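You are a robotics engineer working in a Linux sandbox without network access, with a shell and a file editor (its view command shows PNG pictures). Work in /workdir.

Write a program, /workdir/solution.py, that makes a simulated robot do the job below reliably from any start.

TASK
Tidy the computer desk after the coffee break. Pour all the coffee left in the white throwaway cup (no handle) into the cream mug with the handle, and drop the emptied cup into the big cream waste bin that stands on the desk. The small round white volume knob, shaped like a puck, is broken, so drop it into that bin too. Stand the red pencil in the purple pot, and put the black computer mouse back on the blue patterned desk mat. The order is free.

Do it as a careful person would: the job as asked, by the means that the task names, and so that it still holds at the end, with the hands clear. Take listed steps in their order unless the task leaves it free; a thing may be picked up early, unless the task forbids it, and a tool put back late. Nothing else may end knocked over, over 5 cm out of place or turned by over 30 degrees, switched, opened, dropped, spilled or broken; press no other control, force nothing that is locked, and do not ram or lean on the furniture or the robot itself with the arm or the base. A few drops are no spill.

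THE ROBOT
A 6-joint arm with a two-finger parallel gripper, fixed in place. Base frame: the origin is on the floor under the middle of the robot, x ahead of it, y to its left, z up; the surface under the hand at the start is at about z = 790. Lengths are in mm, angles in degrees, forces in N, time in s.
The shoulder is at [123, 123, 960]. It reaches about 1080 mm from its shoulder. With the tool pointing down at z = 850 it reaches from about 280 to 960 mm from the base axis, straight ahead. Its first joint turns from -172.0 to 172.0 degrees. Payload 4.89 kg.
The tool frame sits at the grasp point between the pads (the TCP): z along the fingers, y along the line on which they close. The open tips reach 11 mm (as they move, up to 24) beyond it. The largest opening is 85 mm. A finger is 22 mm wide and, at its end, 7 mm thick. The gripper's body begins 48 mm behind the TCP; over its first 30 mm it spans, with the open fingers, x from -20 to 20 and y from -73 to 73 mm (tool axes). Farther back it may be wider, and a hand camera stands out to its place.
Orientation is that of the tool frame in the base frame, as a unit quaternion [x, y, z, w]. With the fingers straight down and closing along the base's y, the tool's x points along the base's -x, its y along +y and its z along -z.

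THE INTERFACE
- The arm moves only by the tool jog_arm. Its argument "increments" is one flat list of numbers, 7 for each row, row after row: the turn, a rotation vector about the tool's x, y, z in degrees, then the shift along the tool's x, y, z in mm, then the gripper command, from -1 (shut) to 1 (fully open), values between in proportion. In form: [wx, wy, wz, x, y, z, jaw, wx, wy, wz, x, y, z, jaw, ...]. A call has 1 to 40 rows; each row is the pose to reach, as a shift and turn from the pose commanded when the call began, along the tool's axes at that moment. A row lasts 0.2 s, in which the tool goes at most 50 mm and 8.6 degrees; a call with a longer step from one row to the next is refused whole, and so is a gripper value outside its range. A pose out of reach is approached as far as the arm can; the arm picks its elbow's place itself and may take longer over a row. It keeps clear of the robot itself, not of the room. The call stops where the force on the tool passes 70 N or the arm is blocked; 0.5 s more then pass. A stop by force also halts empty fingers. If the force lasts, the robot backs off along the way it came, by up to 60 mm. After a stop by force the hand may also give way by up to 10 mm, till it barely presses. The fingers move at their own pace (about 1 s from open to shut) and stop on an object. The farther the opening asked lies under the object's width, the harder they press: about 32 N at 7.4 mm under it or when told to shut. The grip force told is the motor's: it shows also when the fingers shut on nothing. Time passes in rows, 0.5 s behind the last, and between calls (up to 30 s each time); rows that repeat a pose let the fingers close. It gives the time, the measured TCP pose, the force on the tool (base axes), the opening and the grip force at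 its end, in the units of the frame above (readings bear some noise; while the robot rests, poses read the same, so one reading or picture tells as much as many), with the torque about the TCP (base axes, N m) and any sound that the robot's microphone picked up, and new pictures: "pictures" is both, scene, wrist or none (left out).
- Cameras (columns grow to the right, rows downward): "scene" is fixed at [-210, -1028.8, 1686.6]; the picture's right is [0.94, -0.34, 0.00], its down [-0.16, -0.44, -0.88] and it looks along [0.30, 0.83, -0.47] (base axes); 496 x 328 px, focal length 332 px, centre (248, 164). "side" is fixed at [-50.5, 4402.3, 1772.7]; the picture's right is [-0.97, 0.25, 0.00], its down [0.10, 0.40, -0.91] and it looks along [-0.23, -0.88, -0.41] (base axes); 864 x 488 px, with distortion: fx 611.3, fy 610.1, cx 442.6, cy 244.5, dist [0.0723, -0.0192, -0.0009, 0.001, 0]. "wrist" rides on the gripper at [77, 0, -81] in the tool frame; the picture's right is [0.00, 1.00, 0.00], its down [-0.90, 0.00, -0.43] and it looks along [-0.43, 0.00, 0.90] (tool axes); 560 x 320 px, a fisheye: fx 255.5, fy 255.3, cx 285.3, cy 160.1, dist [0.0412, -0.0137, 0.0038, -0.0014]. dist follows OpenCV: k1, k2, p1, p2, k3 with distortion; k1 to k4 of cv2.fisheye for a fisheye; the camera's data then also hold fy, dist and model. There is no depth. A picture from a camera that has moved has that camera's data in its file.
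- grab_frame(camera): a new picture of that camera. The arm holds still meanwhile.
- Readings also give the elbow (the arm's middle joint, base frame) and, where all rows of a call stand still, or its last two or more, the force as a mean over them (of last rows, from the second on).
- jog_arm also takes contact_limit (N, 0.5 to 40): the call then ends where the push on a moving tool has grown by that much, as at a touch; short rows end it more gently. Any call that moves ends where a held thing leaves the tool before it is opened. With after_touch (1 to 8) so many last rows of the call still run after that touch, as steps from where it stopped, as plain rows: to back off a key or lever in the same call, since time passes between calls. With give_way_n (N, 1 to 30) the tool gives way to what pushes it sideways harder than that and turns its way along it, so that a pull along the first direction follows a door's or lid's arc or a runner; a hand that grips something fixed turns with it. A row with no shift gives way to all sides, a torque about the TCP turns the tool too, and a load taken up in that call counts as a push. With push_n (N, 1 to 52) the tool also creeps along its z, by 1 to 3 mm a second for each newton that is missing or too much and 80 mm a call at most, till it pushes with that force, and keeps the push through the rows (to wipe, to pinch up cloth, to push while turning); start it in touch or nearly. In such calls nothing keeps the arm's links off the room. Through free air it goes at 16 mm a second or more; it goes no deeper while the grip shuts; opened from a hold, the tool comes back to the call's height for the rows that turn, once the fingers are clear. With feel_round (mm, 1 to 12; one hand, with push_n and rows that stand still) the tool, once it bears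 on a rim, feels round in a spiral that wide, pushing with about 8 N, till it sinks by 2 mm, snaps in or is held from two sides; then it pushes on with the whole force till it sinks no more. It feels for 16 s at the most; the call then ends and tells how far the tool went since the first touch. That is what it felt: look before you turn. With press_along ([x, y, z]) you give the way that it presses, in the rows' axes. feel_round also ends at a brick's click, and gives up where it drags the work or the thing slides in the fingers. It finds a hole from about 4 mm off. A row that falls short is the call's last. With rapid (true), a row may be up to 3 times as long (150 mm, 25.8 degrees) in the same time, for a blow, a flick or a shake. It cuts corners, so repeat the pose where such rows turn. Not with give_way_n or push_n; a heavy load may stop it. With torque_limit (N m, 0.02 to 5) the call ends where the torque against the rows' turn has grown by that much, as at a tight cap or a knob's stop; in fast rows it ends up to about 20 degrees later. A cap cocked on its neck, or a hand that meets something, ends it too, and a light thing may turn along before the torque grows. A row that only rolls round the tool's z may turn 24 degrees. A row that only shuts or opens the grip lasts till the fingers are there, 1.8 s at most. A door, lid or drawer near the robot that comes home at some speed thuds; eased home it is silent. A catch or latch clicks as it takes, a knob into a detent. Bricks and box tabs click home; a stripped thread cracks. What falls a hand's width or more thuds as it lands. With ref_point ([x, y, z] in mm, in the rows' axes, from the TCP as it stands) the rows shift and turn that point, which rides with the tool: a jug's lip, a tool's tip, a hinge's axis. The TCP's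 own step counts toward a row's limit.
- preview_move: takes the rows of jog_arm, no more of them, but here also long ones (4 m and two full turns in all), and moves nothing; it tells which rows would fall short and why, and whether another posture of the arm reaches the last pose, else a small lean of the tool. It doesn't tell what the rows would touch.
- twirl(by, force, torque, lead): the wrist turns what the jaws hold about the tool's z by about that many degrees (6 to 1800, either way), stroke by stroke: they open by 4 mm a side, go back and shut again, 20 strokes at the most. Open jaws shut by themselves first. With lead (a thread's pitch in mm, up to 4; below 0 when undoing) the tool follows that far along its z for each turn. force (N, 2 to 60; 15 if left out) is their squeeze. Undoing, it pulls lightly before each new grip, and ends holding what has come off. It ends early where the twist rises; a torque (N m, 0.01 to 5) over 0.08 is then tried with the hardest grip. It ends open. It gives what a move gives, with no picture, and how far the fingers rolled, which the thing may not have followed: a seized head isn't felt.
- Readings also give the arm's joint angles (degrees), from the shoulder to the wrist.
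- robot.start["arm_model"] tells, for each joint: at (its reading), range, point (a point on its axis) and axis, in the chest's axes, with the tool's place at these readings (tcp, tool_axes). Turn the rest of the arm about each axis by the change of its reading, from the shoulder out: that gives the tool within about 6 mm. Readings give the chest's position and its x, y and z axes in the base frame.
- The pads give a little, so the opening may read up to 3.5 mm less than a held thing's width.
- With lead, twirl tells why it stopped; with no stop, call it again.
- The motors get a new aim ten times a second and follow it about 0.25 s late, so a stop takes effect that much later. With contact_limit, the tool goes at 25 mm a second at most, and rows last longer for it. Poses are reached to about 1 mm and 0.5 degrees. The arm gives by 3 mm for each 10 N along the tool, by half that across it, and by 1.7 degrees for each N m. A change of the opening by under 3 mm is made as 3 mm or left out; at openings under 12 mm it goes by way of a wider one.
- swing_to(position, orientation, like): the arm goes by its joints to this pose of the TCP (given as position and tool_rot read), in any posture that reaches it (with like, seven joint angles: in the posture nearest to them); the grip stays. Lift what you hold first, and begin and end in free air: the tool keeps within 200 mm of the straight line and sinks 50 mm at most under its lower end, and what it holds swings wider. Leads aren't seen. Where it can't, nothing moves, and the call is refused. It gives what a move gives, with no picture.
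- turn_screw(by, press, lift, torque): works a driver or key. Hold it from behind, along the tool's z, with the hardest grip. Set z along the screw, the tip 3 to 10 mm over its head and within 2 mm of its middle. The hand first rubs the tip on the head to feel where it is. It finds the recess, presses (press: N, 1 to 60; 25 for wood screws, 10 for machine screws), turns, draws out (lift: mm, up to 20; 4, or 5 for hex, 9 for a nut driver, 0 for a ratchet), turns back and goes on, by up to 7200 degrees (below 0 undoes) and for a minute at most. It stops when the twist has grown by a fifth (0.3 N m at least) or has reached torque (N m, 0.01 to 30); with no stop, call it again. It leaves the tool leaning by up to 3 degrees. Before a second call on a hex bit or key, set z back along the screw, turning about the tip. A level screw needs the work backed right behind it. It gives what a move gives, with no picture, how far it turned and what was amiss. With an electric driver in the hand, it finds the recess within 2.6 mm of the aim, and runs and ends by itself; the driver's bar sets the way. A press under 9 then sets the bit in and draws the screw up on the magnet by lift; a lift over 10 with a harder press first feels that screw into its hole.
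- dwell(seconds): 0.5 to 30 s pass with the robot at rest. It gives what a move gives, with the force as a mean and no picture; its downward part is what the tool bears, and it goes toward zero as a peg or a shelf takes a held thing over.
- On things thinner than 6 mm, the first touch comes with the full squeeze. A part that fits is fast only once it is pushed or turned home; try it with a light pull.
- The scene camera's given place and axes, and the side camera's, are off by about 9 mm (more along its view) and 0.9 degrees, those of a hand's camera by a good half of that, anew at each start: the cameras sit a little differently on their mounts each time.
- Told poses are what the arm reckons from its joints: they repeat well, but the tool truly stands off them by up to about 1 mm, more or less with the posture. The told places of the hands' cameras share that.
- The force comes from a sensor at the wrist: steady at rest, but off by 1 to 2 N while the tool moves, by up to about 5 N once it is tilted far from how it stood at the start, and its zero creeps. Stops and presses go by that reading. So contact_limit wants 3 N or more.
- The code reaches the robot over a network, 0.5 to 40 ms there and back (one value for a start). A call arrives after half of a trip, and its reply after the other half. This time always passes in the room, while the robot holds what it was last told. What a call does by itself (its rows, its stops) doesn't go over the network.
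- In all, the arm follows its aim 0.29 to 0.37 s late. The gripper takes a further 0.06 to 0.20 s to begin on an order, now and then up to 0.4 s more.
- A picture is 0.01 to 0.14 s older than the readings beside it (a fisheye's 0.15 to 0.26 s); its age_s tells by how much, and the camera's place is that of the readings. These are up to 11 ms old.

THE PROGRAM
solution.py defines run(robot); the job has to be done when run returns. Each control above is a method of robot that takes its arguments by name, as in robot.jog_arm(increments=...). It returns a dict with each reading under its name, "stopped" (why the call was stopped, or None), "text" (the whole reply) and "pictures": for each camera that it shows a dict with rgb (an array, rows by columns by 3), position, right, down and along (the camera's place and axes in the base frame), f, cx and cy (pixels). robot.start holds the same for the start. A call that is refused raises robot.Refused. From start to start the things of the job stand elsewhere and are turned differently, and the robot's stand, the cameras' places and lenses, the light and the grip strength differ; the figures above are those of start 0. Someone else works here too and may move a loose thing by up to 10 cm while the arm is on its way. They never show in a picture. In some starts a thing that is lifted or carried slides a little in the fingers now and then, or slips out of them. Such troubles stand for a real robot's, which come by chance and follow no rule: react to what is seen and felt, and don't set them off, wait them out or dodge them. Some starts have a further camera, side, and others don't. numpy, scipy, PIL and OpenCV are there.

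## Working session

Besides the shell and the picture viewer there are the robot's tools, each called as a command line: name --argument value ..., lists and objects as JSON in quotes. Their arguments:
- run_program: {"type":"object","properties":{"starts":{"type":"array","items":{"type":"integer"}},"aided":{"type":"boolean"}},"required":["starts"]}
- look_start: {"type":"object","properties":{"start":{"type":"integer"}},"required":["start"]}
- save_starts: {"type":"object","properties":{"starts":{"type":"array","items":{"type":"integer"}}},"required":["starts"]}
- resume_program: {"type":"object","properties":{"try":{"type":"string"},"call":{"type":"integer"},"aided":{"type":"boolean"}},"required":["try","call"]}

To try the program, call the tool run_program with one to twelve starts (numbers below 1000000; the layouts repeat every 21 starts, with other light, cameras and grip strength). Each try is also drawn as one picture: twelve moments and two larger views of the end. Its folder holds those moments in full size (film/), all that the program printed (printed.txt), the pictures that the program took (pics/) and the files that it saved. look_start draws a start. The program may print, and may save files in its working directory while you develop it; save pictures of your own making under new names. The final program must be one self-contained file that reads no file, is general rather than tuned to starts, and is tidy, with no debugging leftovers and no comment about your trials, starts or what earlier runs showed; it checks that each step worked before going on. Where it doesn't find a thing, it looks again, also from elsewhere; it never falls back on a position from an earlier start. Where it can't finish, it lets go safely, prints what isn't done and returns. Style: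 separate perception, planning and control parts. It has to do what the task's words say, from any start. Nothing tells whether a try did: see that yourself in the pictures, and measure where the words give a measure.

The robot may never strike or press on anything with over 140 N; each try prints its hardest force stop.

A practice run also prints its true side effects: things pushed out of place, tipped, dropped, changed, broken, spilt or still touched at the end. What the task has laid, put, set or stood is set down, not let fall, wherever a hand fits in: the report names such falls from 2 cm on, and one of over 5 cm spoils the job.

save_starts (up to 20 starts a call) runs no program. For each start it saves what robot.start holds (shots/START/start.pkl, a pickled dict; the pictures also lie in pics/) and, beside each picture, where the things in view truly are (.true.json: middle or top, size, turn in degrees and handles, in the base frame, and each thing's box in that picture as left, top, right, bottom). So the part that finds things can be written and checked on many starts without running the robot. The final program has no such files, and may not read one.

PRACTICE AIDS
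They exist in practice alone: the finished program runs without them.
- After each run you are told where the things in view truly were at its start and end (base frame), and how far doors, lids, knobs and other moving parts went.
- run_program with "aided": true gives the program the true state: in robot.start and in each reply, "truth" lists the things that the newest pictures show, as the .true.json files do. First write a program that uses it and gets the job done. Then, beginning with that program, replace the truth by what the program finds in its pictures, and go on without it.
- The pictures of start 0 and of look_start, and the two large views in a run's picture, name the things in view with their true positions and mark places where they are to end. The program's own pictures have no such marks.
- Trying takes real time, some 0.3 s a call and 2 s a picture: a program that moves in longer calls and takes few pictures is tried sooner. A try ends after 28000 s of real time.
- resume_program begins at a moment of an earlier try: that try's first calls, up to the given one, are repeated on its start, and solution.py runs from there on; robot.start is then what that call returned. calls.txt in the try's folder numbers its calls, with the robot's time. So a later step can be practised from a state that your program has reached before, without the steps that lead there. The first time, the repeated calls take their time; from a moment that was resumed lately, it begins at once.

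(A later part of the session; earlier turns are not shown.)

```bash
cd /workdir; ls; wc -l parts/*; cat parts/00_head.py parts/10_geometry.py
```

```text
dev
parts
parts_v1
pics
runs
shots
solution.py
start0
view
   35 parts/00_head.py
  395 parts/10_geometry.py
  424 parts/20_perception.py
  289 parts/30_planning.py
  106 parts/40_control.py
  361 parts/50_job.py
 1610 total
"""Tidy the computer desk after the coffee break.

The knob goes into the bin, the coffee into the mug and the emptied cup into the bin, the pencil
into the pot and the mouse onto the mat. Everything is found with the wrist camera.

Parts: geometry (poses, shapes, the arm), perception (pictures to poses), planning (poses to
paths), control (paths to robot calls) and the job itself. Lengths are in mm, angles in degrees,
poses are 4 x 4 matrices in the base frame.
"""
from dataclasses import dataclass, field, replace
from functools import cached_property
from itertools import combinations, product

import cv2
import numpy as np
from scipy import ndimage
from scipy.optimize import least_squares
from scipy.spatial.transform import Rotation, Slerp


class Trouble(Exception):
    """An attempt went wrong; it may be worth another."""


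class Hopeless(Trouble):
    """Another attempt would not help."""


class Dropped(Trouble):
    """The thing in the hand is gone; `thing` is where it would be had it stayed."""

    def __init__(self, thing):
        super().__init__(f"the {thing.name} slipped out of the fingers")
        self.thing = thing


# --------------------------------------------------------------------------------------------------
# Geometry
# --------------------------------------------------------------------------------------------------

X, Y, UP = np.eye(3)


def unit(v):
    return v / (np.linalg.norm(v, axis=-1, keepdims=True) + 1e-12)


def heading(angle):
    return np.array([np.cos(np.radians(angle)), np.sin(np.radians(angle)), 0.0])


def bearing(v):
    return np.degrees(np.arctan2(v[1], v[0]))


def wrap(angle, period=360.0):
    return (angle + period / 2) % period - period / 2


def turn(axis, angle):
    return Rotation.from_rotvec(np.radians(angle) * np.asarray(axis, float)).as_matrix()


def pose(place=(0, 0, 0), axes=np.eye(3)):
    result = np.eye(4)
    result[:3, :3], result[:3, 3] = axes, place
    return result


def shifted(start, by):
    return pose(start[:3, 3] + by, start[:3, :3])


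def apply(frame, points):
    return np.asarray(points, float) @ frame[:3, :3].T + frame[:3, 3]


def gap(a, b):
    """The distance and the angle between two poses."""
    cosine = (np.trace(a[:3, :3].T @ b[:3, :3]) - 1) / 2
    return np.linalg.norm(a[:3, 3] - b[:3, 3]), np.degrees(np.arccos(np.clip(cosine, -1, 1)))


def ring(radius, height, count):
    angles = np.linspace(0, 2 * np.pi, count, endpoint=False)
    return np.c_[radius * np.cos(angles), radius * np.sin(angles), np.full(count, float(height))]


# Each shape has its origin in the middle of its underside. `outline` gives, for N eyes, closed
# lines that run anticlockwise round what the eye sees; `balls` and `distance` are for clearances.

@dataclass(frozen=True)
class Cone:
    """A round body about its z axis. With a `band`, only the wall between two levels is outlined."""
    foot: float
    top: float
    height: float
    band: tuple = ()

    def radius(self, level):
        return self.foot + (self.top - self.foot) * level / self.height

    @property
    def girth(self):
        return self.radius(0.6 * self.height)

    def outline(self, eyes, steps):
        flat, eye_level = np.hypot(eyes[:, :1], eyes[:, 1:2]) + 1e-9, eyes[:, 2:]
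        half = np.arccos(np.clip(self.radius(eye_level) / flat, -1, 1))
        share = np.arange(steps) / steps
        near, far = half * (2 * share - 1), half + 2 * (np.pi - half) * share
        low, high = self.band or (0, self.height)
        angles = np.hstack([np.where((eye_level < low) & (not self.band), -far, near), half + 0 * share,
                            np.where((eye_level > high) & (not self.band), far, -near), -half + 0 * share])
        angles = angles + np.arctan2(eyes[:, 1:2], eyes[:, :1])
        levels = low + (high - low) * np.where(half > 0, np.r_[0 * share, share, 1 + 0 * share, 1 - share], 1)
        radii = self.radius(levels)
        return np.stack([radii * np.cos(angles), radii * np.sin(angles), levels], -1)

    @cached_property
    def balls(self):
        if self.top < 10:
            return np.array([[0, 0, z, self.top] for z in np.linspace(0, self.height, 16)])
        rings = [ring(self.radius(z) - 4, z, 12) for z in np.linspace(4, self.height - 4, 5)]
        return np.c_[np.vstack(rings), np.full(60, 4.0)]

    def distance(self, points):
        """From points to the wall; the top counts as open."""
        offset = np.stack([np.hypot(points[..., 0], points[..., 1]) - self.foot, points[..., 2]], -1)
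        wall = np.array([self.top - self.foot, self.height])
        along = np.clip(offset @ wall / (wall @ wall), 0, 1)
        return np.linalg.norm(offset - along[..., None] * wall, axis=-1)


@dataclass(frozen=True)
class Egg:
    """An ellipsoid that is long along x."""
    length: float
    width: float
    height: float

    @property
    def girth(self):
        return self.width / 2

    def outline(self, eyes, steps):
        half = np.array([self.length, self.width, self.height]) / 2
        eyes = eyes / half - UP
        inverse = 1 / (eyes ** 2).sum(1, keepdims=True)
        first = unit(np.cross(eyes, X))
        second = np.cross(unit(eyes), first)
        circle = ring(1, 0, 4 * steps)
        rim = circle[:, :1] * first[:, None] + circle[:, 1:2] * second[:, None]
        return ((eyes * inverse)[:, None] + np.sqrt(np.maximum(1 - inverse, 0))[:, None] * rim + UP) * half

    @cached_property
    def balls(self):
        radius = self.height / 2
        spots = ring(1, radius, 12) * [self.length / 2 - radius, self.width / 2 - radius, 1]
        return np.c_[spots, np.full(12, radius)]

    def distance(self, points):
        return np.min([np.linalg.norm(points - ball[:3], axis=-1) - ball[3] for ball in self.balls], 0)


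@dataclass(frozen=True)
class Block:
    """A box; its outline is that of its top."""
    length: float
    width: float
    height: float

    def outline(self, eyes, steps):
        corners = np.array([[1, -1, 2], [1, 1, 2], [-1, 1, 2], [-1, -1, 2], [1, -1, 2]]) / 2
        line = np.vstack([np.linspace(a, b, steps, endpoint=False) for a, b in zip(corners, corners[1:])])
        return np.tile(line * [self.length, self.width, self.height], (len(eyes), 1, 1))

    def distance(self, points):
        half = np.array([self.length, self.width, self.height]) / 2
        outside = np.abs(points - half * UP) - half
        return np.linalg.norm(np.maximum(outside, 0), axis=-1) + np.minimum(outside.max(-1), 0)


@dataclass(frozen=True, eq=False)
class Thing:
    name: str
    shape: object
    pose: np.ndarray

    @property
    def foot(self):
        return self.pose[:3, 3]

    @property
    def axis(self):
        return self.pose[:3, 2]

    @property
    def middle(self):
        return self.foot + self.axis * self.shape.height / 2

    @property
    def top(self):
        return self.foot + self.axis * self.shape.height

    @property
    def upright(self):
        return self.axis[2] > 0.9

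    def moved(self, by):
        return replace(self, pose=by @ self.pose)

    def local(self, points):
        return (points - self.foot) @ self.pose[:3, :3]

    def distance(self, points):
        return self.shape.distance(self.local(points))


SHAPES = {
    "bin": Cone(77, 100, 235),
    "mug": Cone(37.5, 41, 95),
    "cup": Cone(29, 35.3, 80),
    "pot": Cone(28, 34, 120),
    "knob": Cone(21, 21.5, 27),
    "pencil": Cone(3.7, 3.7, 174),
    "mouse": Egg(116, 66, 38),
}
HANDLE = Block(40, 16, 88)
MAT = Block(300, 840, 3)
DESK_HEIGHT = 790.0


def standing(name, place, angle=0.0):
    return Thing(name, SHAPES[name], pose(place, turn(UP, angle)))


def lying(name, place, angle):
    """A round thing on its side, with its middle over `place` and its top towards `angle`."""
    shape = SHAPES[name]
    taper = np.degrees(np.arctan2(shape.top - shape.foot, shape.height))
    foot = place + shape.foot * UP - shape.height / 2 * heading(angle)
    return Thing(name, shape, pose(foot, turn(UP, angle) @ turn(Y, 90 - taper)))


def displacement(before, after):
    """The shift and the turn about the vertical that took a resting thing to where it is now."""
    angle = 0.0
    if before.name == "mouse" or not before.upright:
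        column = 0 if before.name == "mouse" else 2
        angle = wrap(bearing(after.pose[:3, column]) - bearing(before.pose[:3, column]), 180)
    return pose(after.middle, turn(UP, angle)) @ pose(-before.middle)


def as_held(thing, grasp):
    """A resting thing in the tool frame: centred by the fingers, and with its y axis along theirs."""
    facing = bearing(np.cross(UP, grasp[:3, 1]))
    if thing.name == "pencil":
        thing = lying("pencil", thing.middle - thing.shape.foot * UP, facing)
    elif thing.upright:
        thing = standing(thing.name, thing.foot, facing)
    held = thing.moved(np.linalg.inv(grasp))
    return held.moved(pose(-held.middle[1] * Y))


@dataclass
class Desk:
    """What is known of the desk. The mat's x axis points away from the robot."""
    mat: Thing
    things: dict = field(default_factory=dict)
    clutter: list = field(default_factory=list)

    def at(self, ahead, left, up=0.0):
        """Points given from the middle of the mat."""
        return apply(self.mat.pose, np.stack(np.broadcast_arrays(ahead, left, up), -1))

    def grid(self, ahead, left, step):
        """Points on the desk top, over two ranges from the middle of the mat."""
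        return self.at(*np.meshgrid(np.arange(*ahead, step), np.arange(*left, step), indexing="ij"))

    def dropped(self, points):
        """Points moved up or down onto the desk, the mat or the clutter."""
        level = np.full(points.shape[:-1], DESK_HEIGHT)
        for block in [self.mat, *self.clutter]:
            over = (np.abs(block.local(points)[..., :2]) < [block.shape.length / 2, block.shape.width / 2]).all(-1)
            level = np.maximum(level, over * block.top[2])
        return np.concatenate([points[..., :2], level[..., None]], -1)

    def on_mat(self, points):
        """How far points lie inside the edge of the mat."""
        return ([MAT.length / 2, MAT.width / 2] - np.abs(self.mat.local(points)[..., :2])).min(-1)

    def mat_margin(self, thing):
        return (self.on_mat(apply(thing.pose, thing.shape.balls[:, :3])) - thing.shape.balls[:, 3]).min()

    def besides(self, *names):
        """The things other than those named, with the mug's handle as one of its own."""
        others = [thing for name, thing in self.things.items() if name not in names]
        return others + [Thing("mug", HANDLE, thing.pose @ pose(58 * X)) for thing in others if thing.name == "mug"]


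# The hand. Its camera sits on the tool's +x side.

FULL_OPENING = 85.0
FINGER_WIDTH = 22.0
CAMERA_LEAN = 25.4
CAMERA = pose([77, 0, -81], turn(Y, -CAMERA_LEAN) @ turn(UP, 90))


def hand_axes(facing, lean=0.0, bank=0.0):
    """Tool axes: fingers down with the camera towards `facing`, then swung that way by `lean`
    and sideways by `bank`."""
    return turn(UP, facing) @ turn(X, bank) @ turn(Y, -lean) @ np.diag([1.0, -1.0, -1.0])


def fingertip(opening):
    """How far the tips reach beyond the TCP."""
    return 11 + 13 * (1 - (min(opening, FULL_OPENING) / FULL_OPENING) ** 2.6)


def finger_boxes(opening):
    """The corners of boxes round the fingers and their links."""
    tip, half = fingertip(opening), opening / 2
    boxes = [((-12, 12), (half - 1, half + 9), (tip - 45, tip + 1)),
             ((-14, 14), (half - 1, half + 30), (tip - 90, tip - 37)),
             ((-14, 14), (half, 70), (tip - 90, tip - 66))]
    return [np.array(list(product(*box))) * [1, side, 1] for box in boxes for side in (-1, 1)]


def finger_balls(opening):
    tip, half = fingertip(opening), opening / 2
    return np.array([[x, side * (half + 4), tip - back, 5.0]
                     for side in (-1, 1) for x in (-6, 6) for back in (5, 15, 25, 35)])


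def hand_balls(opening):
    tip, half = fingertip(opening), opening / 2
    balls = [[0, 0, z, 41.0] for z in (-112, -140, -170, -205, -242, -265)]
    balls += [[83, 0, -93, 22.0], [56, 0, -104, 17.0]]
    for side in (-1, 1):
        balls += [[x, side * (half + 14), tip - 48, 13.0] for x in (-7, 7)]
        balls += [[0, side * 51, -68, 22.0], [0, side * 48, -90, 22.0], [0, side * 18, -69, 21.0]]
    return np.array(balls)


class Kinematics:
    """The six-joint arm in its elbow-up posture, sized from the robot's own description."""

    def __init__(self, start):
        model = start["arm_model"]
        used = [k for k, (low, high) in enumerate(model["range"]) if high > low]
        self.limits = np.array(model["range"])[used]
        base, shoulder, elbow, wrist, wrist_2, wrist_3 = np.array(model["point"])[used]
        across = np.array(model["axis"][used[1]])
        self.base = base + start["chest position"]
        self.shoulder_offset = (shoulder - base) @ across
        self.wrist_offset = (wrist_2 - base) @ across
        self.upper_arm = np.linalg.norm(np.cross(elbow - shoulder, across))
        self.forearm = np.linalg.norm(np.cross(wrist - elbow, across))
        self.wrist_link = np.linalg.norm(np.cross(wrist_3 - wrist_2, model["axis"][used[5]]))
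        self.tool_length = (model["tcp"] - wrist_2) @ model["axis"][used[5]]

    @staticmethod
    def _plane(swivel):
        zero = np.zeros_like(swivel)
        return (np.stack([np.cos(swivel), np.sin(swivel), zero], -1),
                np.stack([-np.sin(swivel), np.cos(swivel), zero], -1))

    def joints(self, poses):
        """Joint angles for N poses; NaN where a pose is out of reach."""
        x, z = poses[:, :3, 0], poses[:, :3, 2]
        centre = poses[:, :3, 3] - self.tool_length * z - self.base
        with np.errstate(invalid="ignore"):
            swivel = np.arctan2(centre[:, 1], centre[:, 0])
            swivel -= np.arcsin(self.wrist_offset / np.hypot(centre[:, 0], centre[:, 1]))
            out, across = self._plane(swivel)
            link = unit(np.cross(z, across))
            wrist = centre - self.wrist_link * link
            reach, rise = (wrist * out).sum(1), wrist[:, 2]
            a, b = self.upper_arm, self.forearm
            elbow = np.arccos((reach ** 2 + rise ** 2 - a * a - b * b) / (2 * a * b))
            side = np.arccos((z * across).sum(1))
        shoulder = np.arctan2(reach, rise) - np.arctan2(b * np.sin(elbow), a + b * np.cos(elbow))
        bend = shoulder + elbow - np.arctan2(-link[:, 2], (link * out).sum(1))
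        roll = np.arctan2((np.cross(x, link) * z).sum(1), -(link * x).sum(1))
        angles = np.degrees(np.stack([swivel, shoulder, elbow, bend, side, roll], 1))
        middle = self.limits.mean(1)
        return middle + wrap(angles - middle)

    def comfortable(self, angles, margin):
        """Whether joint angles keep clear of their limits, of a stretched elbow, of a locked wrist
        and of folding the hand against the forearm."""
        low, high = self.limits[:, 0] + 6, self.limits[:, 1] - 6
        low[2], low[4], high[3] = 15, 15, 235
        bend, side, roll = angles[:, 3:].T
        fold_limit = np.where(bend > 205 - margin, 122, np.where(np.abs(roll + 48) < 32 - margin, 151, 143))
        return ((angles > low + margin) & (angles < high - margin)).all(1) & (side < fold_limit - margin)

    def _chain(self, angles):
        swivel, shoulder, elbow, bend = np.radians(angles[:, :4]).T
        out, across = self._plane(swivel)

        def pointing(from_vertical):
            return np.sin(from_vertical)[:, None] * out + np.cos(from_vertical)[:, None] * UP

        elbow_place = self.base + self.upper_arm * pointing(shoulder)
        wrist_place = elbow_place + self.forearm * pointing(shoulder + elbow)
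        return across, elbow_place, wrist_place, pointing(shoulder + elbow - bend + np.pi / 2)

    def poses(self, angles):
        across, _, wrist, link = self._chain(angles)
        side, roll = np.radians(angles[:, 4:5]), np.radians(angles[:, 5:6])
        z = np.sin(side) * np.cross(across, link) + np.cos(side) * across
        x = -link * np.cos(roll) + np.cross(link, z) * np.sin(roll)
        place = wrist + self.wrist_offset * across + self.wrist_link * link + self.tool_length * z
        result = np.tile(np.eye(4), (len(angles), 1, 1))
        result[:, :3] = np.stack([x, np.cross(z, x), z, place], -1)
        return result

    def link_balls(self, angles):
        """Balls round the long links and round the wrist: two pairs of centres and radii."""
        across, elbow, wrist, link = self._chain(angles)
        aside = self.shoulder_offset * across
        links = [(self.base + aside + share * (elbow - self.base), 58) for share in np.linspace(0, 1, 7)]
        links += [(elbow, 62)] + [(elbow + share * (wrist - elbow), 45) for share in np.linspace(0.15, 1, 11)]
        wrists = [(wrist + step * across, 63) for step in (-15, 20, 55, 85)]
        wrists += [(wrist + self.wrist_offset * across + step * link, 56) for step in (-15, 20, 55, 95)]
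        return [(np.stack([centre for centre, _ in group], 1), np.array([radius for _, radius in group], float))
                for group in (links, wrists)]
```

```bash
cd /workdir; cat parts/20_perception.py
```

```text
# --------------------------------------------------------------------------------------------------
# Perception
# --------------------------------------------------------------------------------------------------

def blueness(r, g, b):
    return 2.5 * (b - (r + g) / 2) / (b + (r + g) / 2 + 20)


def paleness(r, g, b):
    return np.clip(np.log(r + g + 20) - 1.5 * np.maximum(np.log((b + 5) / (r + 5)), 0), 4.0, 5.8) - 4.0


def purpleness(r, g, b):
    return np.log((b + 4) / (g + 4)) + 2 * np.clip(np.log((r + 4) / (g + 4)), -0.2, 0.15)


def redness(r, g, b):
    return 4 * np.maximum((r - g - 0.3 * np.maximum(b - g, 0)) / (r + g + b + 30), 0)


def greenness(r, g, b):
    return np.log(g + 20)


def greyness(r, g, b):
    """High on neutral black; lower on the brown desk and on the blue mat."""
    warmth = np.log((cv2.GaussianBlur(r, (0, 0), 1.2) + 3) / (cv2.GaussianBlur(b, (0, 0), 1.2) + 3))
    return -6 * np.minimum(np.where(warmth > -0.15, warmth, -0.3 - warmth), 0.35)


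COLOURS = {"mat": blueness, "bin": paleness, "mug": paleness, "cup": paleness, "knob": paleness,
           "pot": purpleness, "pencil": redness, "mouse": greyness}
COLOURED_PARTS = {"bin": replace(SHAPES["bin"], band=(0, 219)), "pencil": replace(SHAPES["pencil"], band=(19, 155))}
DESK_TOP = (-190, 200), (-860, 470)
KEYBOARD, WRIST_REST = 28.0, 12.0
MAT_BLUE = 0.4
EDGE = 0.25


class View:
    """One picture of the wrist camera with its fisheye model. `mount` corrects the told pose."""

    def __init__(self, picture, opening):
        self.rgb = np.asarray(picture["rgb"])
        axes = Rotation.from_matrix(np.c_[picture["right"], picture["down"], picture["along"]])
        self.told = pose(picture["position"], axes.as_matrix())
        self.focal = np.array([picture["f"], picture["fy"]])
        self.centre = np.array([picture["cx"], picture["cy"]])
        self.lens = np.r_[np.array(picture["dist"])[::-1], 1]
        self.opening = opening
        self.mount = np.eye(4)
        self.colours = {}

    @property
    def pose(self):
        return self.told @ self.mount

    @property
    def eye(self):
        return self.pose[:3, 3]

    def _bend(self, angle):
        return angle * np.polyval(self.lens, angle ** 2)

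    def _pixels(self, local):
        off_axis = np.hypot(local[..., 0], local[..., 1]) + 1e-9
        angle = np.minimum(np.arctan2(off_axis, local[..., 2]), 1.5)
        return self.centre + self.focal * local[..., :2] * (self._bend(angle) / off_axis)[..., None]

    def project(self, points):
        return self._pixels((points - self.eye) @ self.pose[:3, :3])

    def sight_lines(self, pixels):
        """Unit vectors in the camera's own axes."""
        flat = (pixels - self.centre) / self.focal
        angles = np.linspace(0, 1.5, 600)
        angle = np.interp(np.linalg.norm(flat, axis=-1), self._bend(angles), angles)[..., None]
        return np.concatenate([unit(flat) * np.sin(angle), np.cos(angle)], -1)

    @property
    def blind(self):
        """The pixels that show the hand itself or lie outside the lens's circle."""
        rows, columns = np.indices(self.rgb.shape[:2])
        mask = np.hypot(columns - self.centre[0], rows - self.centre[1]) > 1.1 * self.focal[0]
        mask = mask.astype(np.uint8)
        to_camera = np.linalg.inv(CAMERA @ self.mount)
        for corners in finger_boxes(self.opening):
            cv2.fillConvexPoly(mask, cv2.convexHull(self._pixels(apply(to_camera, corners)).astype(np.int32)), 1)
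        return mask > 0

    def covered(self, things, margin):
        """The pixels within the outlines of things."""
        mask = np.zeros(self.rgb.shape[:2], np.uint8)
        for thing in things:
            line = apply(thing.pose, thing.shape.outline(thing.local(self.eye)[None], 16)[0])
            if ((line - self.eye) @ self.pose[:3, 2]).min() > 0:
                pixels = [np.round(self.project(line)).astype(np.int32)]
                cv2.fillPoly(mask, pixels, 1)
                cv2.polylines(mask, pixels, True, 1, 2 * margin + 1)
        return mask > 0

    def layer(self, colour, others=()):
        if colour not in self.colours:
            self.colours[colour] = colour(*cv2.split(self.rgb.astype(np.float32)))
        return Layer(self, np.where(self.blind | self.covered(others, 2), np.nan, self.colours[colour]))


@dataclass
class Layer:
    """How much each pixel of a view has a certain colour; NaN where that is hidden."""
    view: View
    values: np.ndarray

    def at(self, points):
        pixels = self.view.project(points.reshape(-1, 3))
        values = ndimage.map_coordinates(self.values, pixels.T[::-1], order=1, cval=np.nan)
        return values.reshape(points.shape[:-1])

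    def across_outline(self, shape, poses, steps, offsets, grain):
        """Samples across the outline of a shape in N poses, at offsets from inside to outside.
        These count in pixels, or in steps of `grain` where pixels are finer. Also gives the
        outline's points, their outward steps and the lengths that they stand for."""
        eye = self.view.eye
        eyes = np.einsum("nij,ni->nj", poses[:, :3, :3], eye - poses[:, :3, 3])
        line = shape.outline(eyes, steps) @ poses[:, :3, :3].transpose(0, 2, 1) + poses[:, None, :3, 3]
        following = np.roll(line, -1, axis=1)
        points = (line + following) / 2
        pixel = np.maximum(np.linalg.norm(eye - points, axis=-1, keepdims=True) / self.view.focal[0], grain)
        outward = np.cross(following - line, unit(eye - points))
        lengths = np.linalg.norm(outward / pixel, axis=-1)
        outward = unit(outward) * pixel
        return self.at(points[:, :, None] + outward[:, :, None] * offsets[:, None]), points, outward, lengths


def twist(change):
    """The pose for three shifts and a rotation vector."""
    return pose(change[:3], Rotation.from_rotvec(change[3:6], degrees=True).as_matrix())


def matched_sight_lines(views):
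    """For each pair of views, the sight lines to the spots that both show, and which are blue."""
    sift, matcher, spots = cv2.SIFT_create(contrastThreshold=0.015), cv2.BFMatcher(), []
    for view in views:
        keys, marks = sift.detectAndCompute(cv2.cvtColor(view.rgb, cv2.COLOR_RGB2GRAY), np.uint8(~view.blind))
        if len(keys) > 10:
            pixels = np.array([key.pt for key in keys]) - 0.25
            blue = ndimage.minimum_filter(view.layer(blueness).values > MAT_BLUE, 9)
            spots.append((view, view.sight_lines(pixels), marks, blue[tuple(pixels.T[::-1].astype(int))]))
    for (a, lines_a, marks_a, blue), (b, lines_b, marks_b, _) in combinations(spots, 2):
        pairs = [(best.queryIdx, best.trainIdx) for best, second in matcher.knnMatch(marks_a, marks_b, k=2)
                 if best.distance < 0.7 * second.distance]
        if pairs and np.linalg.norm(a.eye - b.eye) > 40:
            in_a, in_b = np.array(pairs).T
            yield a, lines_a[in_a], b, lines_b[in_b], blue[in_a]


def calibrate(views):
    """How the camera sits on its mount: sight lines to one spot must meet, blue ones on the mat."""
    matches = list(matched_sight_lines(views))
    spread = np.array([5, 5, 5, 0.5, 0.5, 0.5])

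    def errors(change):
        mount, found = twist(change), [0.2 * change / spread]
        for a, lines_a, b, lines_b, blue in matches:
            ends = [(view.told @ mount, lines) for view, lines in ((a, lines_a), (b, lines_b))]
            (eye_a, rays_a), (eye_b, rays_b) = ((at[:3, 3], lines @ at[:3, :3].T) for at, lines in ends)
            fan_a, fan_b = np.cross(unit(eye_b - eye_a), rays_a), np.cross(unit(eye_b - eye_a), rays_b)
            found.append(a.focal[0] * (fan_a * rays_b).sum(1) / np.sqrt((fan_a ** 2 + fan_b ** 2).sum(1)))
            hits = [eye + rays * (DESK_HEIGHT + MAT.height - eye[2]) / np.minimum(rays[:, 2:], -0.05)
                    for eye, rays in ((eye_a, rays_a[blue]), (eye_b, rays_b[blue]))]
            found.append((hits[0] - hits[1]) @ unit(eye_b - eye_a) / 4)
        return np.concatenate(found)

    change = np.zeros(6)
    for tolerance in (3.0, 1.0, 0.3):
        change = least_squares(errors, change, loss="cauchy", f_scale=tolerance, x_scale=spread, max_nfev=40).x
    return twist(change)


@dataclass
class Sighting:
    """A fitted thing, the share of its outline that is in view, and how much of that lies on edges."""
    thing: Thing
    in_view: float
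    support: float

    @property
    def likely(self):
        return self.in_view > 0.3 and self.support > 0.5

    @property
    def sure(self):
        return self.in_view > 0.3 and self.support > 0.72


def contrast(layers, thing, poses, step):
    """How well a thing's outline, in each of N poses, parts the colour inside from that outside."""
    shape = COLOURED_PARTS.get(thing.name, thing.shape)
    score, seen = np.zeros(len(poses)), np.full(len(poses), 0.25 * len(layers))
    for layer in layers:
        samples, _, _, lengths = layer.across_outline(shape, poses, 6, np.array([-2.5, 2.5]), 0.3 * step)
        fall = samples[..., 0] - samples[..., 1]
        weights = np.isfinite(fall) * lengths / (lengths.sum(1, keepdims=True) + 1e-9)
        score += (weights * np.clip(np.nan_to_num(fall) / 0.5, -1, 1)).sum(1)
        seen += weights.sum(1)
    return score / seen


def edges(layer, thing, grain):
    """Where the colour falls off near a thing's outline: points, steps, offsets, strengths, lengths."""
    shape, offsets = COLOURED_PARTS.get(thing.name, thing.shape), np.arange(-7, 7.1, 0.5)
    samples, points, outward, lengths = (
        part[0] for part in layer.across_outline(shape, thing.pose[None], 20, offsets, grain))
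    fall, offsets = np.maximum(np.nan_to_num(samples[:, :-6] - samples[:, 6:]), 0), offsets[3:-3]
    best = offsets[np.argmax(fall / (1 + (offsets / 5) ** 2), axis=1)]
    peak = fall * (np.abs(offsets - best[:, None]) < 1.6)
    found = (peak ** 3 @ offsets) / ((peak ** 3).sum(1) + 1e-12)
    visible = np.isfinite(samples[:, 9:-9]).all(1)
    return points, outward, found, peak.max(1), lengths * visible, lengths


def fit(layers, thing, spread, grains=(2.0, 1.5, 1.0, 0.5, 0, 0)):
    """Moves a thing onto the edges near its outline. `spread` is how far it may be off, as shifts
    along and turns about its own axes. The outline may also swell by a pixel, as blur makes it."""
    change, swell, start = np.zeros(6), 0.0, thing.pose
    for grain in grains:
        parts = zip(*(edges(layer, thing, grain) for layer in layers))
        points, outward, found, strength, visible, lengths = map(np.concatenate, parts)
        per_mm = outward @ thing.pose[:3, :3] / ((outward ** 2).sum(1, keepdims=True) + 1e-12)
        slopes = np.c_[per_mm, np.radians(np.cross(thing.local(points), per_mm))] * spread
        misfit = found - swell
        for tolerance in (4.0, 2.0, 1.0, 0.7):
            weights = 0.3 * visible * np.clip(strength / EDGE - 0.5, 0, 1) / (1 + (misfit / tolerance) ** 2)
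            step = np.linalg.solve((slopes.T * weights) @ slopes + np.eye(6), (slopes.T * weights) @ (found - swell) - change)
            swell = np.clip(weights @ (found - slopes @ step) / (weights.sum() + 3), -1, 1)
            misfit = found - swell - slopes @ step
        change += step
        thing = replace(thing, pose=start @ twist(change * spread))
    on_edge = (strength > EDGE) & (np.abs(misfit) < 1.2 + 0.8 / np.maximum(np.linalg.norm(outward, axis=1), 0.2))
    return Sighting(thing, visible.sum() / (lengths.sum() + 1e-9), visible @ on_edge / (visible.sum() + 1e-9))


def settle(layers, thing):
    """Fits a thing that rests on a level surface."""
    vertical = np.abs(thing.pose[2, :3]) > 0.7
    return fit(layers, thing, np.r_[12.0 * ~vertical, 12.0 * vertical])


def best_guesses(layers, stances, places, step):
    """The few most promising ways of putting one of the stances at one of the places."""
    scores = np.zeros((len(stances), len(places)))
    for row, stance in zip(scores, stances):
        poses = np.tile(stance.pose, (len(places), 1, 1))
        poses[:, :3, 3] += places
        row[:] = contrast(layers, stance, poses, step)
    for _ in range(4):
        which, where = np.unravel_index(np.argmax(scores), scores.shape)
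        if scores[which, where] > 0.1:
            yield stances[which].moved(pose(places[where]))
        scores[:, np.linalg.norm(places - places[where], axis=1) < 2.5 * step] = 0


def best_sighting(layers, guesses):
    sightings = [settle(layers, guess) for guess in guesses]
    return max((sighting for sighting in sightings if sighting.sure), default=None,
               key=lambda sighting: sighting.support + 0.2 * sighting.in_view)


def patches(mask, points, least_area):
    """Middle, long direction, length and width of each patch of a mask over a grid of points."""
    labels, count = ndimage.label(mask, np.ones((3, 3)))
    cell = np.linalg.norm(points[1, 0, :2] - points[0, 0, :2])
    for label in 1 + np.flatnonzero(np.bincount(labels.ravel(), minlength=count + 1)[1:] * cell ** 2 > least_area):
        middle, (length, width), angle = cv2.minAreaRect(points[labels == label][:, :2].astype(np.float32))
        yield np.r_[middle, 0], angle + 90 * (width > length), max(length, width) + cell, min(length, width) + cell


def blend(layers, points):
    """The mean over the layers that show each point; 0 where none does."""
    samples = np.array([layer.at(points) for layer in layers])
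    return np.nansum(samples, 0) / np.maximum(np.isfinite(samples).sum(0), 1)


def find_mat(views):
    layers = [view.layer(blueness) for view in views]
    points = np.stack(np.meshgrid(np.arange(150, 1200, 6), np.arange(-1000, 1000, 6), [DESK_HEIGHT], indexing="ij"), -1)[:, :, 0]
    found = list(patches(blend(layers, points) > MAT_BLUE, points, 50000))
    if not found:
        return None
    middle, angle, _, _ = max(found, key=lambda patch: patch[2] * patch[3])
    stances = [Thing("mat", MAT, pose(axes=turn(UP, wrap(angle + 90, 180) + off))) for off in np.arange(-9, 10, 1.5)]
    places = middle + np.array(list(product(range(-60, 61, 12), range(-96, 97, 12), [DESK_HEIGHT])))
    sightings = [settle(layers, guess) for guess in best_guesses(layers, stances, places, 16)]
    best = max(sightings, key=lambda sighting: sighting.support * sighting.in_view, default=None)
    return best.thing if best and best.support > 0.5 else None


def agreement(patterns):
    """How alike the fine detail of several pictures of one plane is, up to 1."""
    details = []
    for pattern in patterns:
        seen = np.isfinite(pattern)
        fine, coarse = (ndimage.gaussian_filter(np.nan_to_num(pattern), blur)
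                        / (ndimage.gaussian_filter(1.0 * seen, blur) + 1e-6) for blur in (0.8, 3))
        details.append(np.where(seen, fine - coarse, np.nan))
    power, others = np.nansum(np.square(details), 0), np.isfinite(details).sum(0) - 1
    shared = np.nansum(details, 0) ** 2 - power
    return ndimage.uniform_filter(shared, 11) / (ndimage.uniform_filter(power * others, 11) + 1e-5)


def find_clutter(views, desk):
    """What else lies on the mat: things that hide its blue, and blue ones that stand above it."""
    points = desk.grid((6 - MAT.length / 2, MAT.length / 2 - 4), (6 - MAT.width / 2, MAT.width / 2 - 4), 2)
    layers = [(view.layer(blueness, desk.besides()), view.layer(greenness)) for view in views]
    flat, high = points + MAT.height * UP, points + (MAT.height + WRIST_REST) * UP
    on_mat, above = (agreement([np.where(blue.at(plane) > MAT_BLUE, green.at(plane), np.nan) for blue, green in layers])
                     for plane in (flat, high))
    blues = np.array([blue.at(flat) for blue, _ in layers])
    hidden = ndimage.binary_opening((blues < MAT_BLUE).any(0) & ~(blues > MAT_BLUE).any(0), iterations=4)
    raised = ndimage.binary_opening(ndimage.gaussian_filter(above - on_mat, 3) > 0.1, iterations=8) & ~hidden
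    return [Thing("clutter", Block(length + edge, width + edge, height), pose(middle + desk.mat.top[2] * UP, turn(UP, angle)))
            for mask, height, edge in ((hidden, KEYBOARD, 6), (raised, WRIST_REST, -22))
            for middle, angle, length, width in patches(mask, points, 4000)]


def with_handle(mug, views):
    """The mug, turned so that its x axis points to the handle."""
    angles = np.arange(0, 360, 5)
    bars = np.array([[mug.foot + 70 * heading(angle) + level * UP for level in (40, 50, 60)] for angle in angles])
    pale = np.array([view.layer(paleness).at(bars).mean(1) for view in views])
    scores = np.ma.masked_invalid(pale).min(0).filled(0)
    return standing("mug", mug.foot, angles[np.argmax(ndimage.uniform_filter1d(scores, 3, mode="wrap"))])


def pencil_guesses(layers, desk):
    points = desk.dropped(desk.grid(*DESK_TOP, 2)) + 4 * UP
    for middle, angle, length, width in patches(blend(layers, points) > 0.35, points, 200):
        if 70 < length < 200 and width < 30:
            yield lying("pencil", desk.dropped(middle), angle)


def find(name, views, desk, held=(), toppled=False):
    """Looks for a thing where it was last seen, then near there, or else all over the desk."""
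    layers = [view.layer(COLOURS[name], [*desk.besides(name), *held]) for view in views]
    last = desk.things.get(name)
    in_place = last and settle(layers, last)
    if in_place and in_place.sure:
        return in_place.thing
    if name == "pencil":
        guesses = pencil_guesses(layers, desk)
    else:
        step = 14 if name == "bin" else 9
        places = desk.dropped(desk.grid(*DESK_TOP, step)).reshape(-1, 3)
        if last:
            places = places[np.linalg.norm(places - last.middle, axis=1) < 130 + last.shape.height / 2]
        stances = [standing(name, 0 * UP, angle) for angle in range(0, 180, 20 if name == "mouse" else 180)]
        if toppled and name != "mouse":
            stances += [lying(name, 0 * UP, angle) for angle in range(0, 360 if name == "cup" else 180, 30)]
        guesses = best_guesses(layers, stances, places, step)
    sighting = best_sighting(layers, guesses)
    if sighting is None and in_place and in_place.likely and gap(in_place.thing.pose, last.pose)[0] < 8:
        sighting = in_place
    return sighting and sighting.thing


def is_gone(thing, view, desk, held=()):
    """Whether the place of a thing is well in view, but does not show it."""
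    sighting = settle([view.layer(COLOURS[thing.name], [*desk.besides(thing.name), *held])], thing)
    return sighting.in_view > 0.6 and sighting.support < 0.4


def find_in_hand(load, view):
    """Where a held thing sits now. It can hardly move along its y axis, on which the fingers close."""
    layers = [view.layer(COLOURS[load.name])]
    guesses = [replace(load, pose=load.pose @ pose(slide * UP, turn(Y, swing)))
               for slide in (0, -8, 8) for swing in (0, -8, 8)]
    sightings = [fit(layers, guess, np.array([3, 1, 6, 1, 4, 0])) for guess in guesses]
    best = max(sightings, key=lambda sighting: sighting.support - 0.002 * sum(gap(sighting.thing.pose, load.pose)))
    return best.thing if best.likely else None


def brightness(r, g, b):
    return (r + g + b) / 3


def floor_shade(vessel, view):
    """How light the floor of a cup is against its rim, seen through its mouth; coffee is dark."""
    shape = vessel.shape
    floor = np.vstack([ring(share * shape.foot, 6, 24) for share in (0.2, 0.45, 0.7)])
    eye = vessel.local(view.eye)
    at_mouth = floor + (eye - floor) * (shape.height - 6) / (eye[2] - 6)
    floor = floor[np.hypot(at_mouth[:, 0], at_mouth[:, 1]) < shape.top - 7]
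    layer = view.layer(brightness)
    below, rim = (layer.at(apply(vessel.pose, points)) for points in (floor, ring(shape.top - 4, shape.height - 8, 36)))
    if min(np.isfinite(below).sum(), np.isfinite(rim).sum()) < 5:
        raise Trouble(f"the floor of the {vessel.name} is not to be seen")
    return np.nanpercentile(below, 30) / np.nanmedian(rim)


def litter_area(waste_bin, view):
    """How much of the bin's dark floor is covered by something lighter, in mm squared."""
    cells = np.array(list(product(range(-66, 67, 3), range(-66, 67, 3), [25])))
    shades = view.layer(brightness).at(apply(waste_bin.pose, cells[np.hypot(cells[:, 0], cells[:, 1]) < 66]))
    shades = shades[np.isfinite(shades)]
    return 9.0 * (shades > 1.5 * np.percentile(shades, 20) + 6).sum() if len(shades) else 0.0


def pencil_in_pot(pot, view):
    """The pencil as it stands in the pot, if there is a red streak that rises out of its mouth."""
    shape, layer, best, best_score = SHAPES["pencil"], view.layer(redness), None, 0.2
    tops = np.vstack([ring(pot.shape.top - inset, pot.shape.height, 48) for inset in (7, 14, 22)])
    feet = np.vstack([ring(radius, 4, 12) for radius in (10, pot.shape.foot - 4)])
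    for foot in feet:
        axes = unit(tops - foot)
        line = apply(pot.pose, foot + axes[:, None] * np.arange(95, 150, 4)[:, None])
        aside = 9 * unit(np.cross(line - view.eye, axes[:, None] @ pot.pose[:3, :3].T))
        streak = layer.at(line) - np.fmax(layer.at(line + aside), layer.at(line - aside))
        scores = np.clip(np.nan_to_num(streak), -0.6, 0.6).mean(1)
        if scores.max() > best_score:
            tilt = Rotation.align_vectors(axes[np.argmax(scores)], UP)[0].as_matrix()
            best, best_score = Thing("pencil", shape, pot.pose @ pose(foot, tilt)), scores.max()
    return best
```

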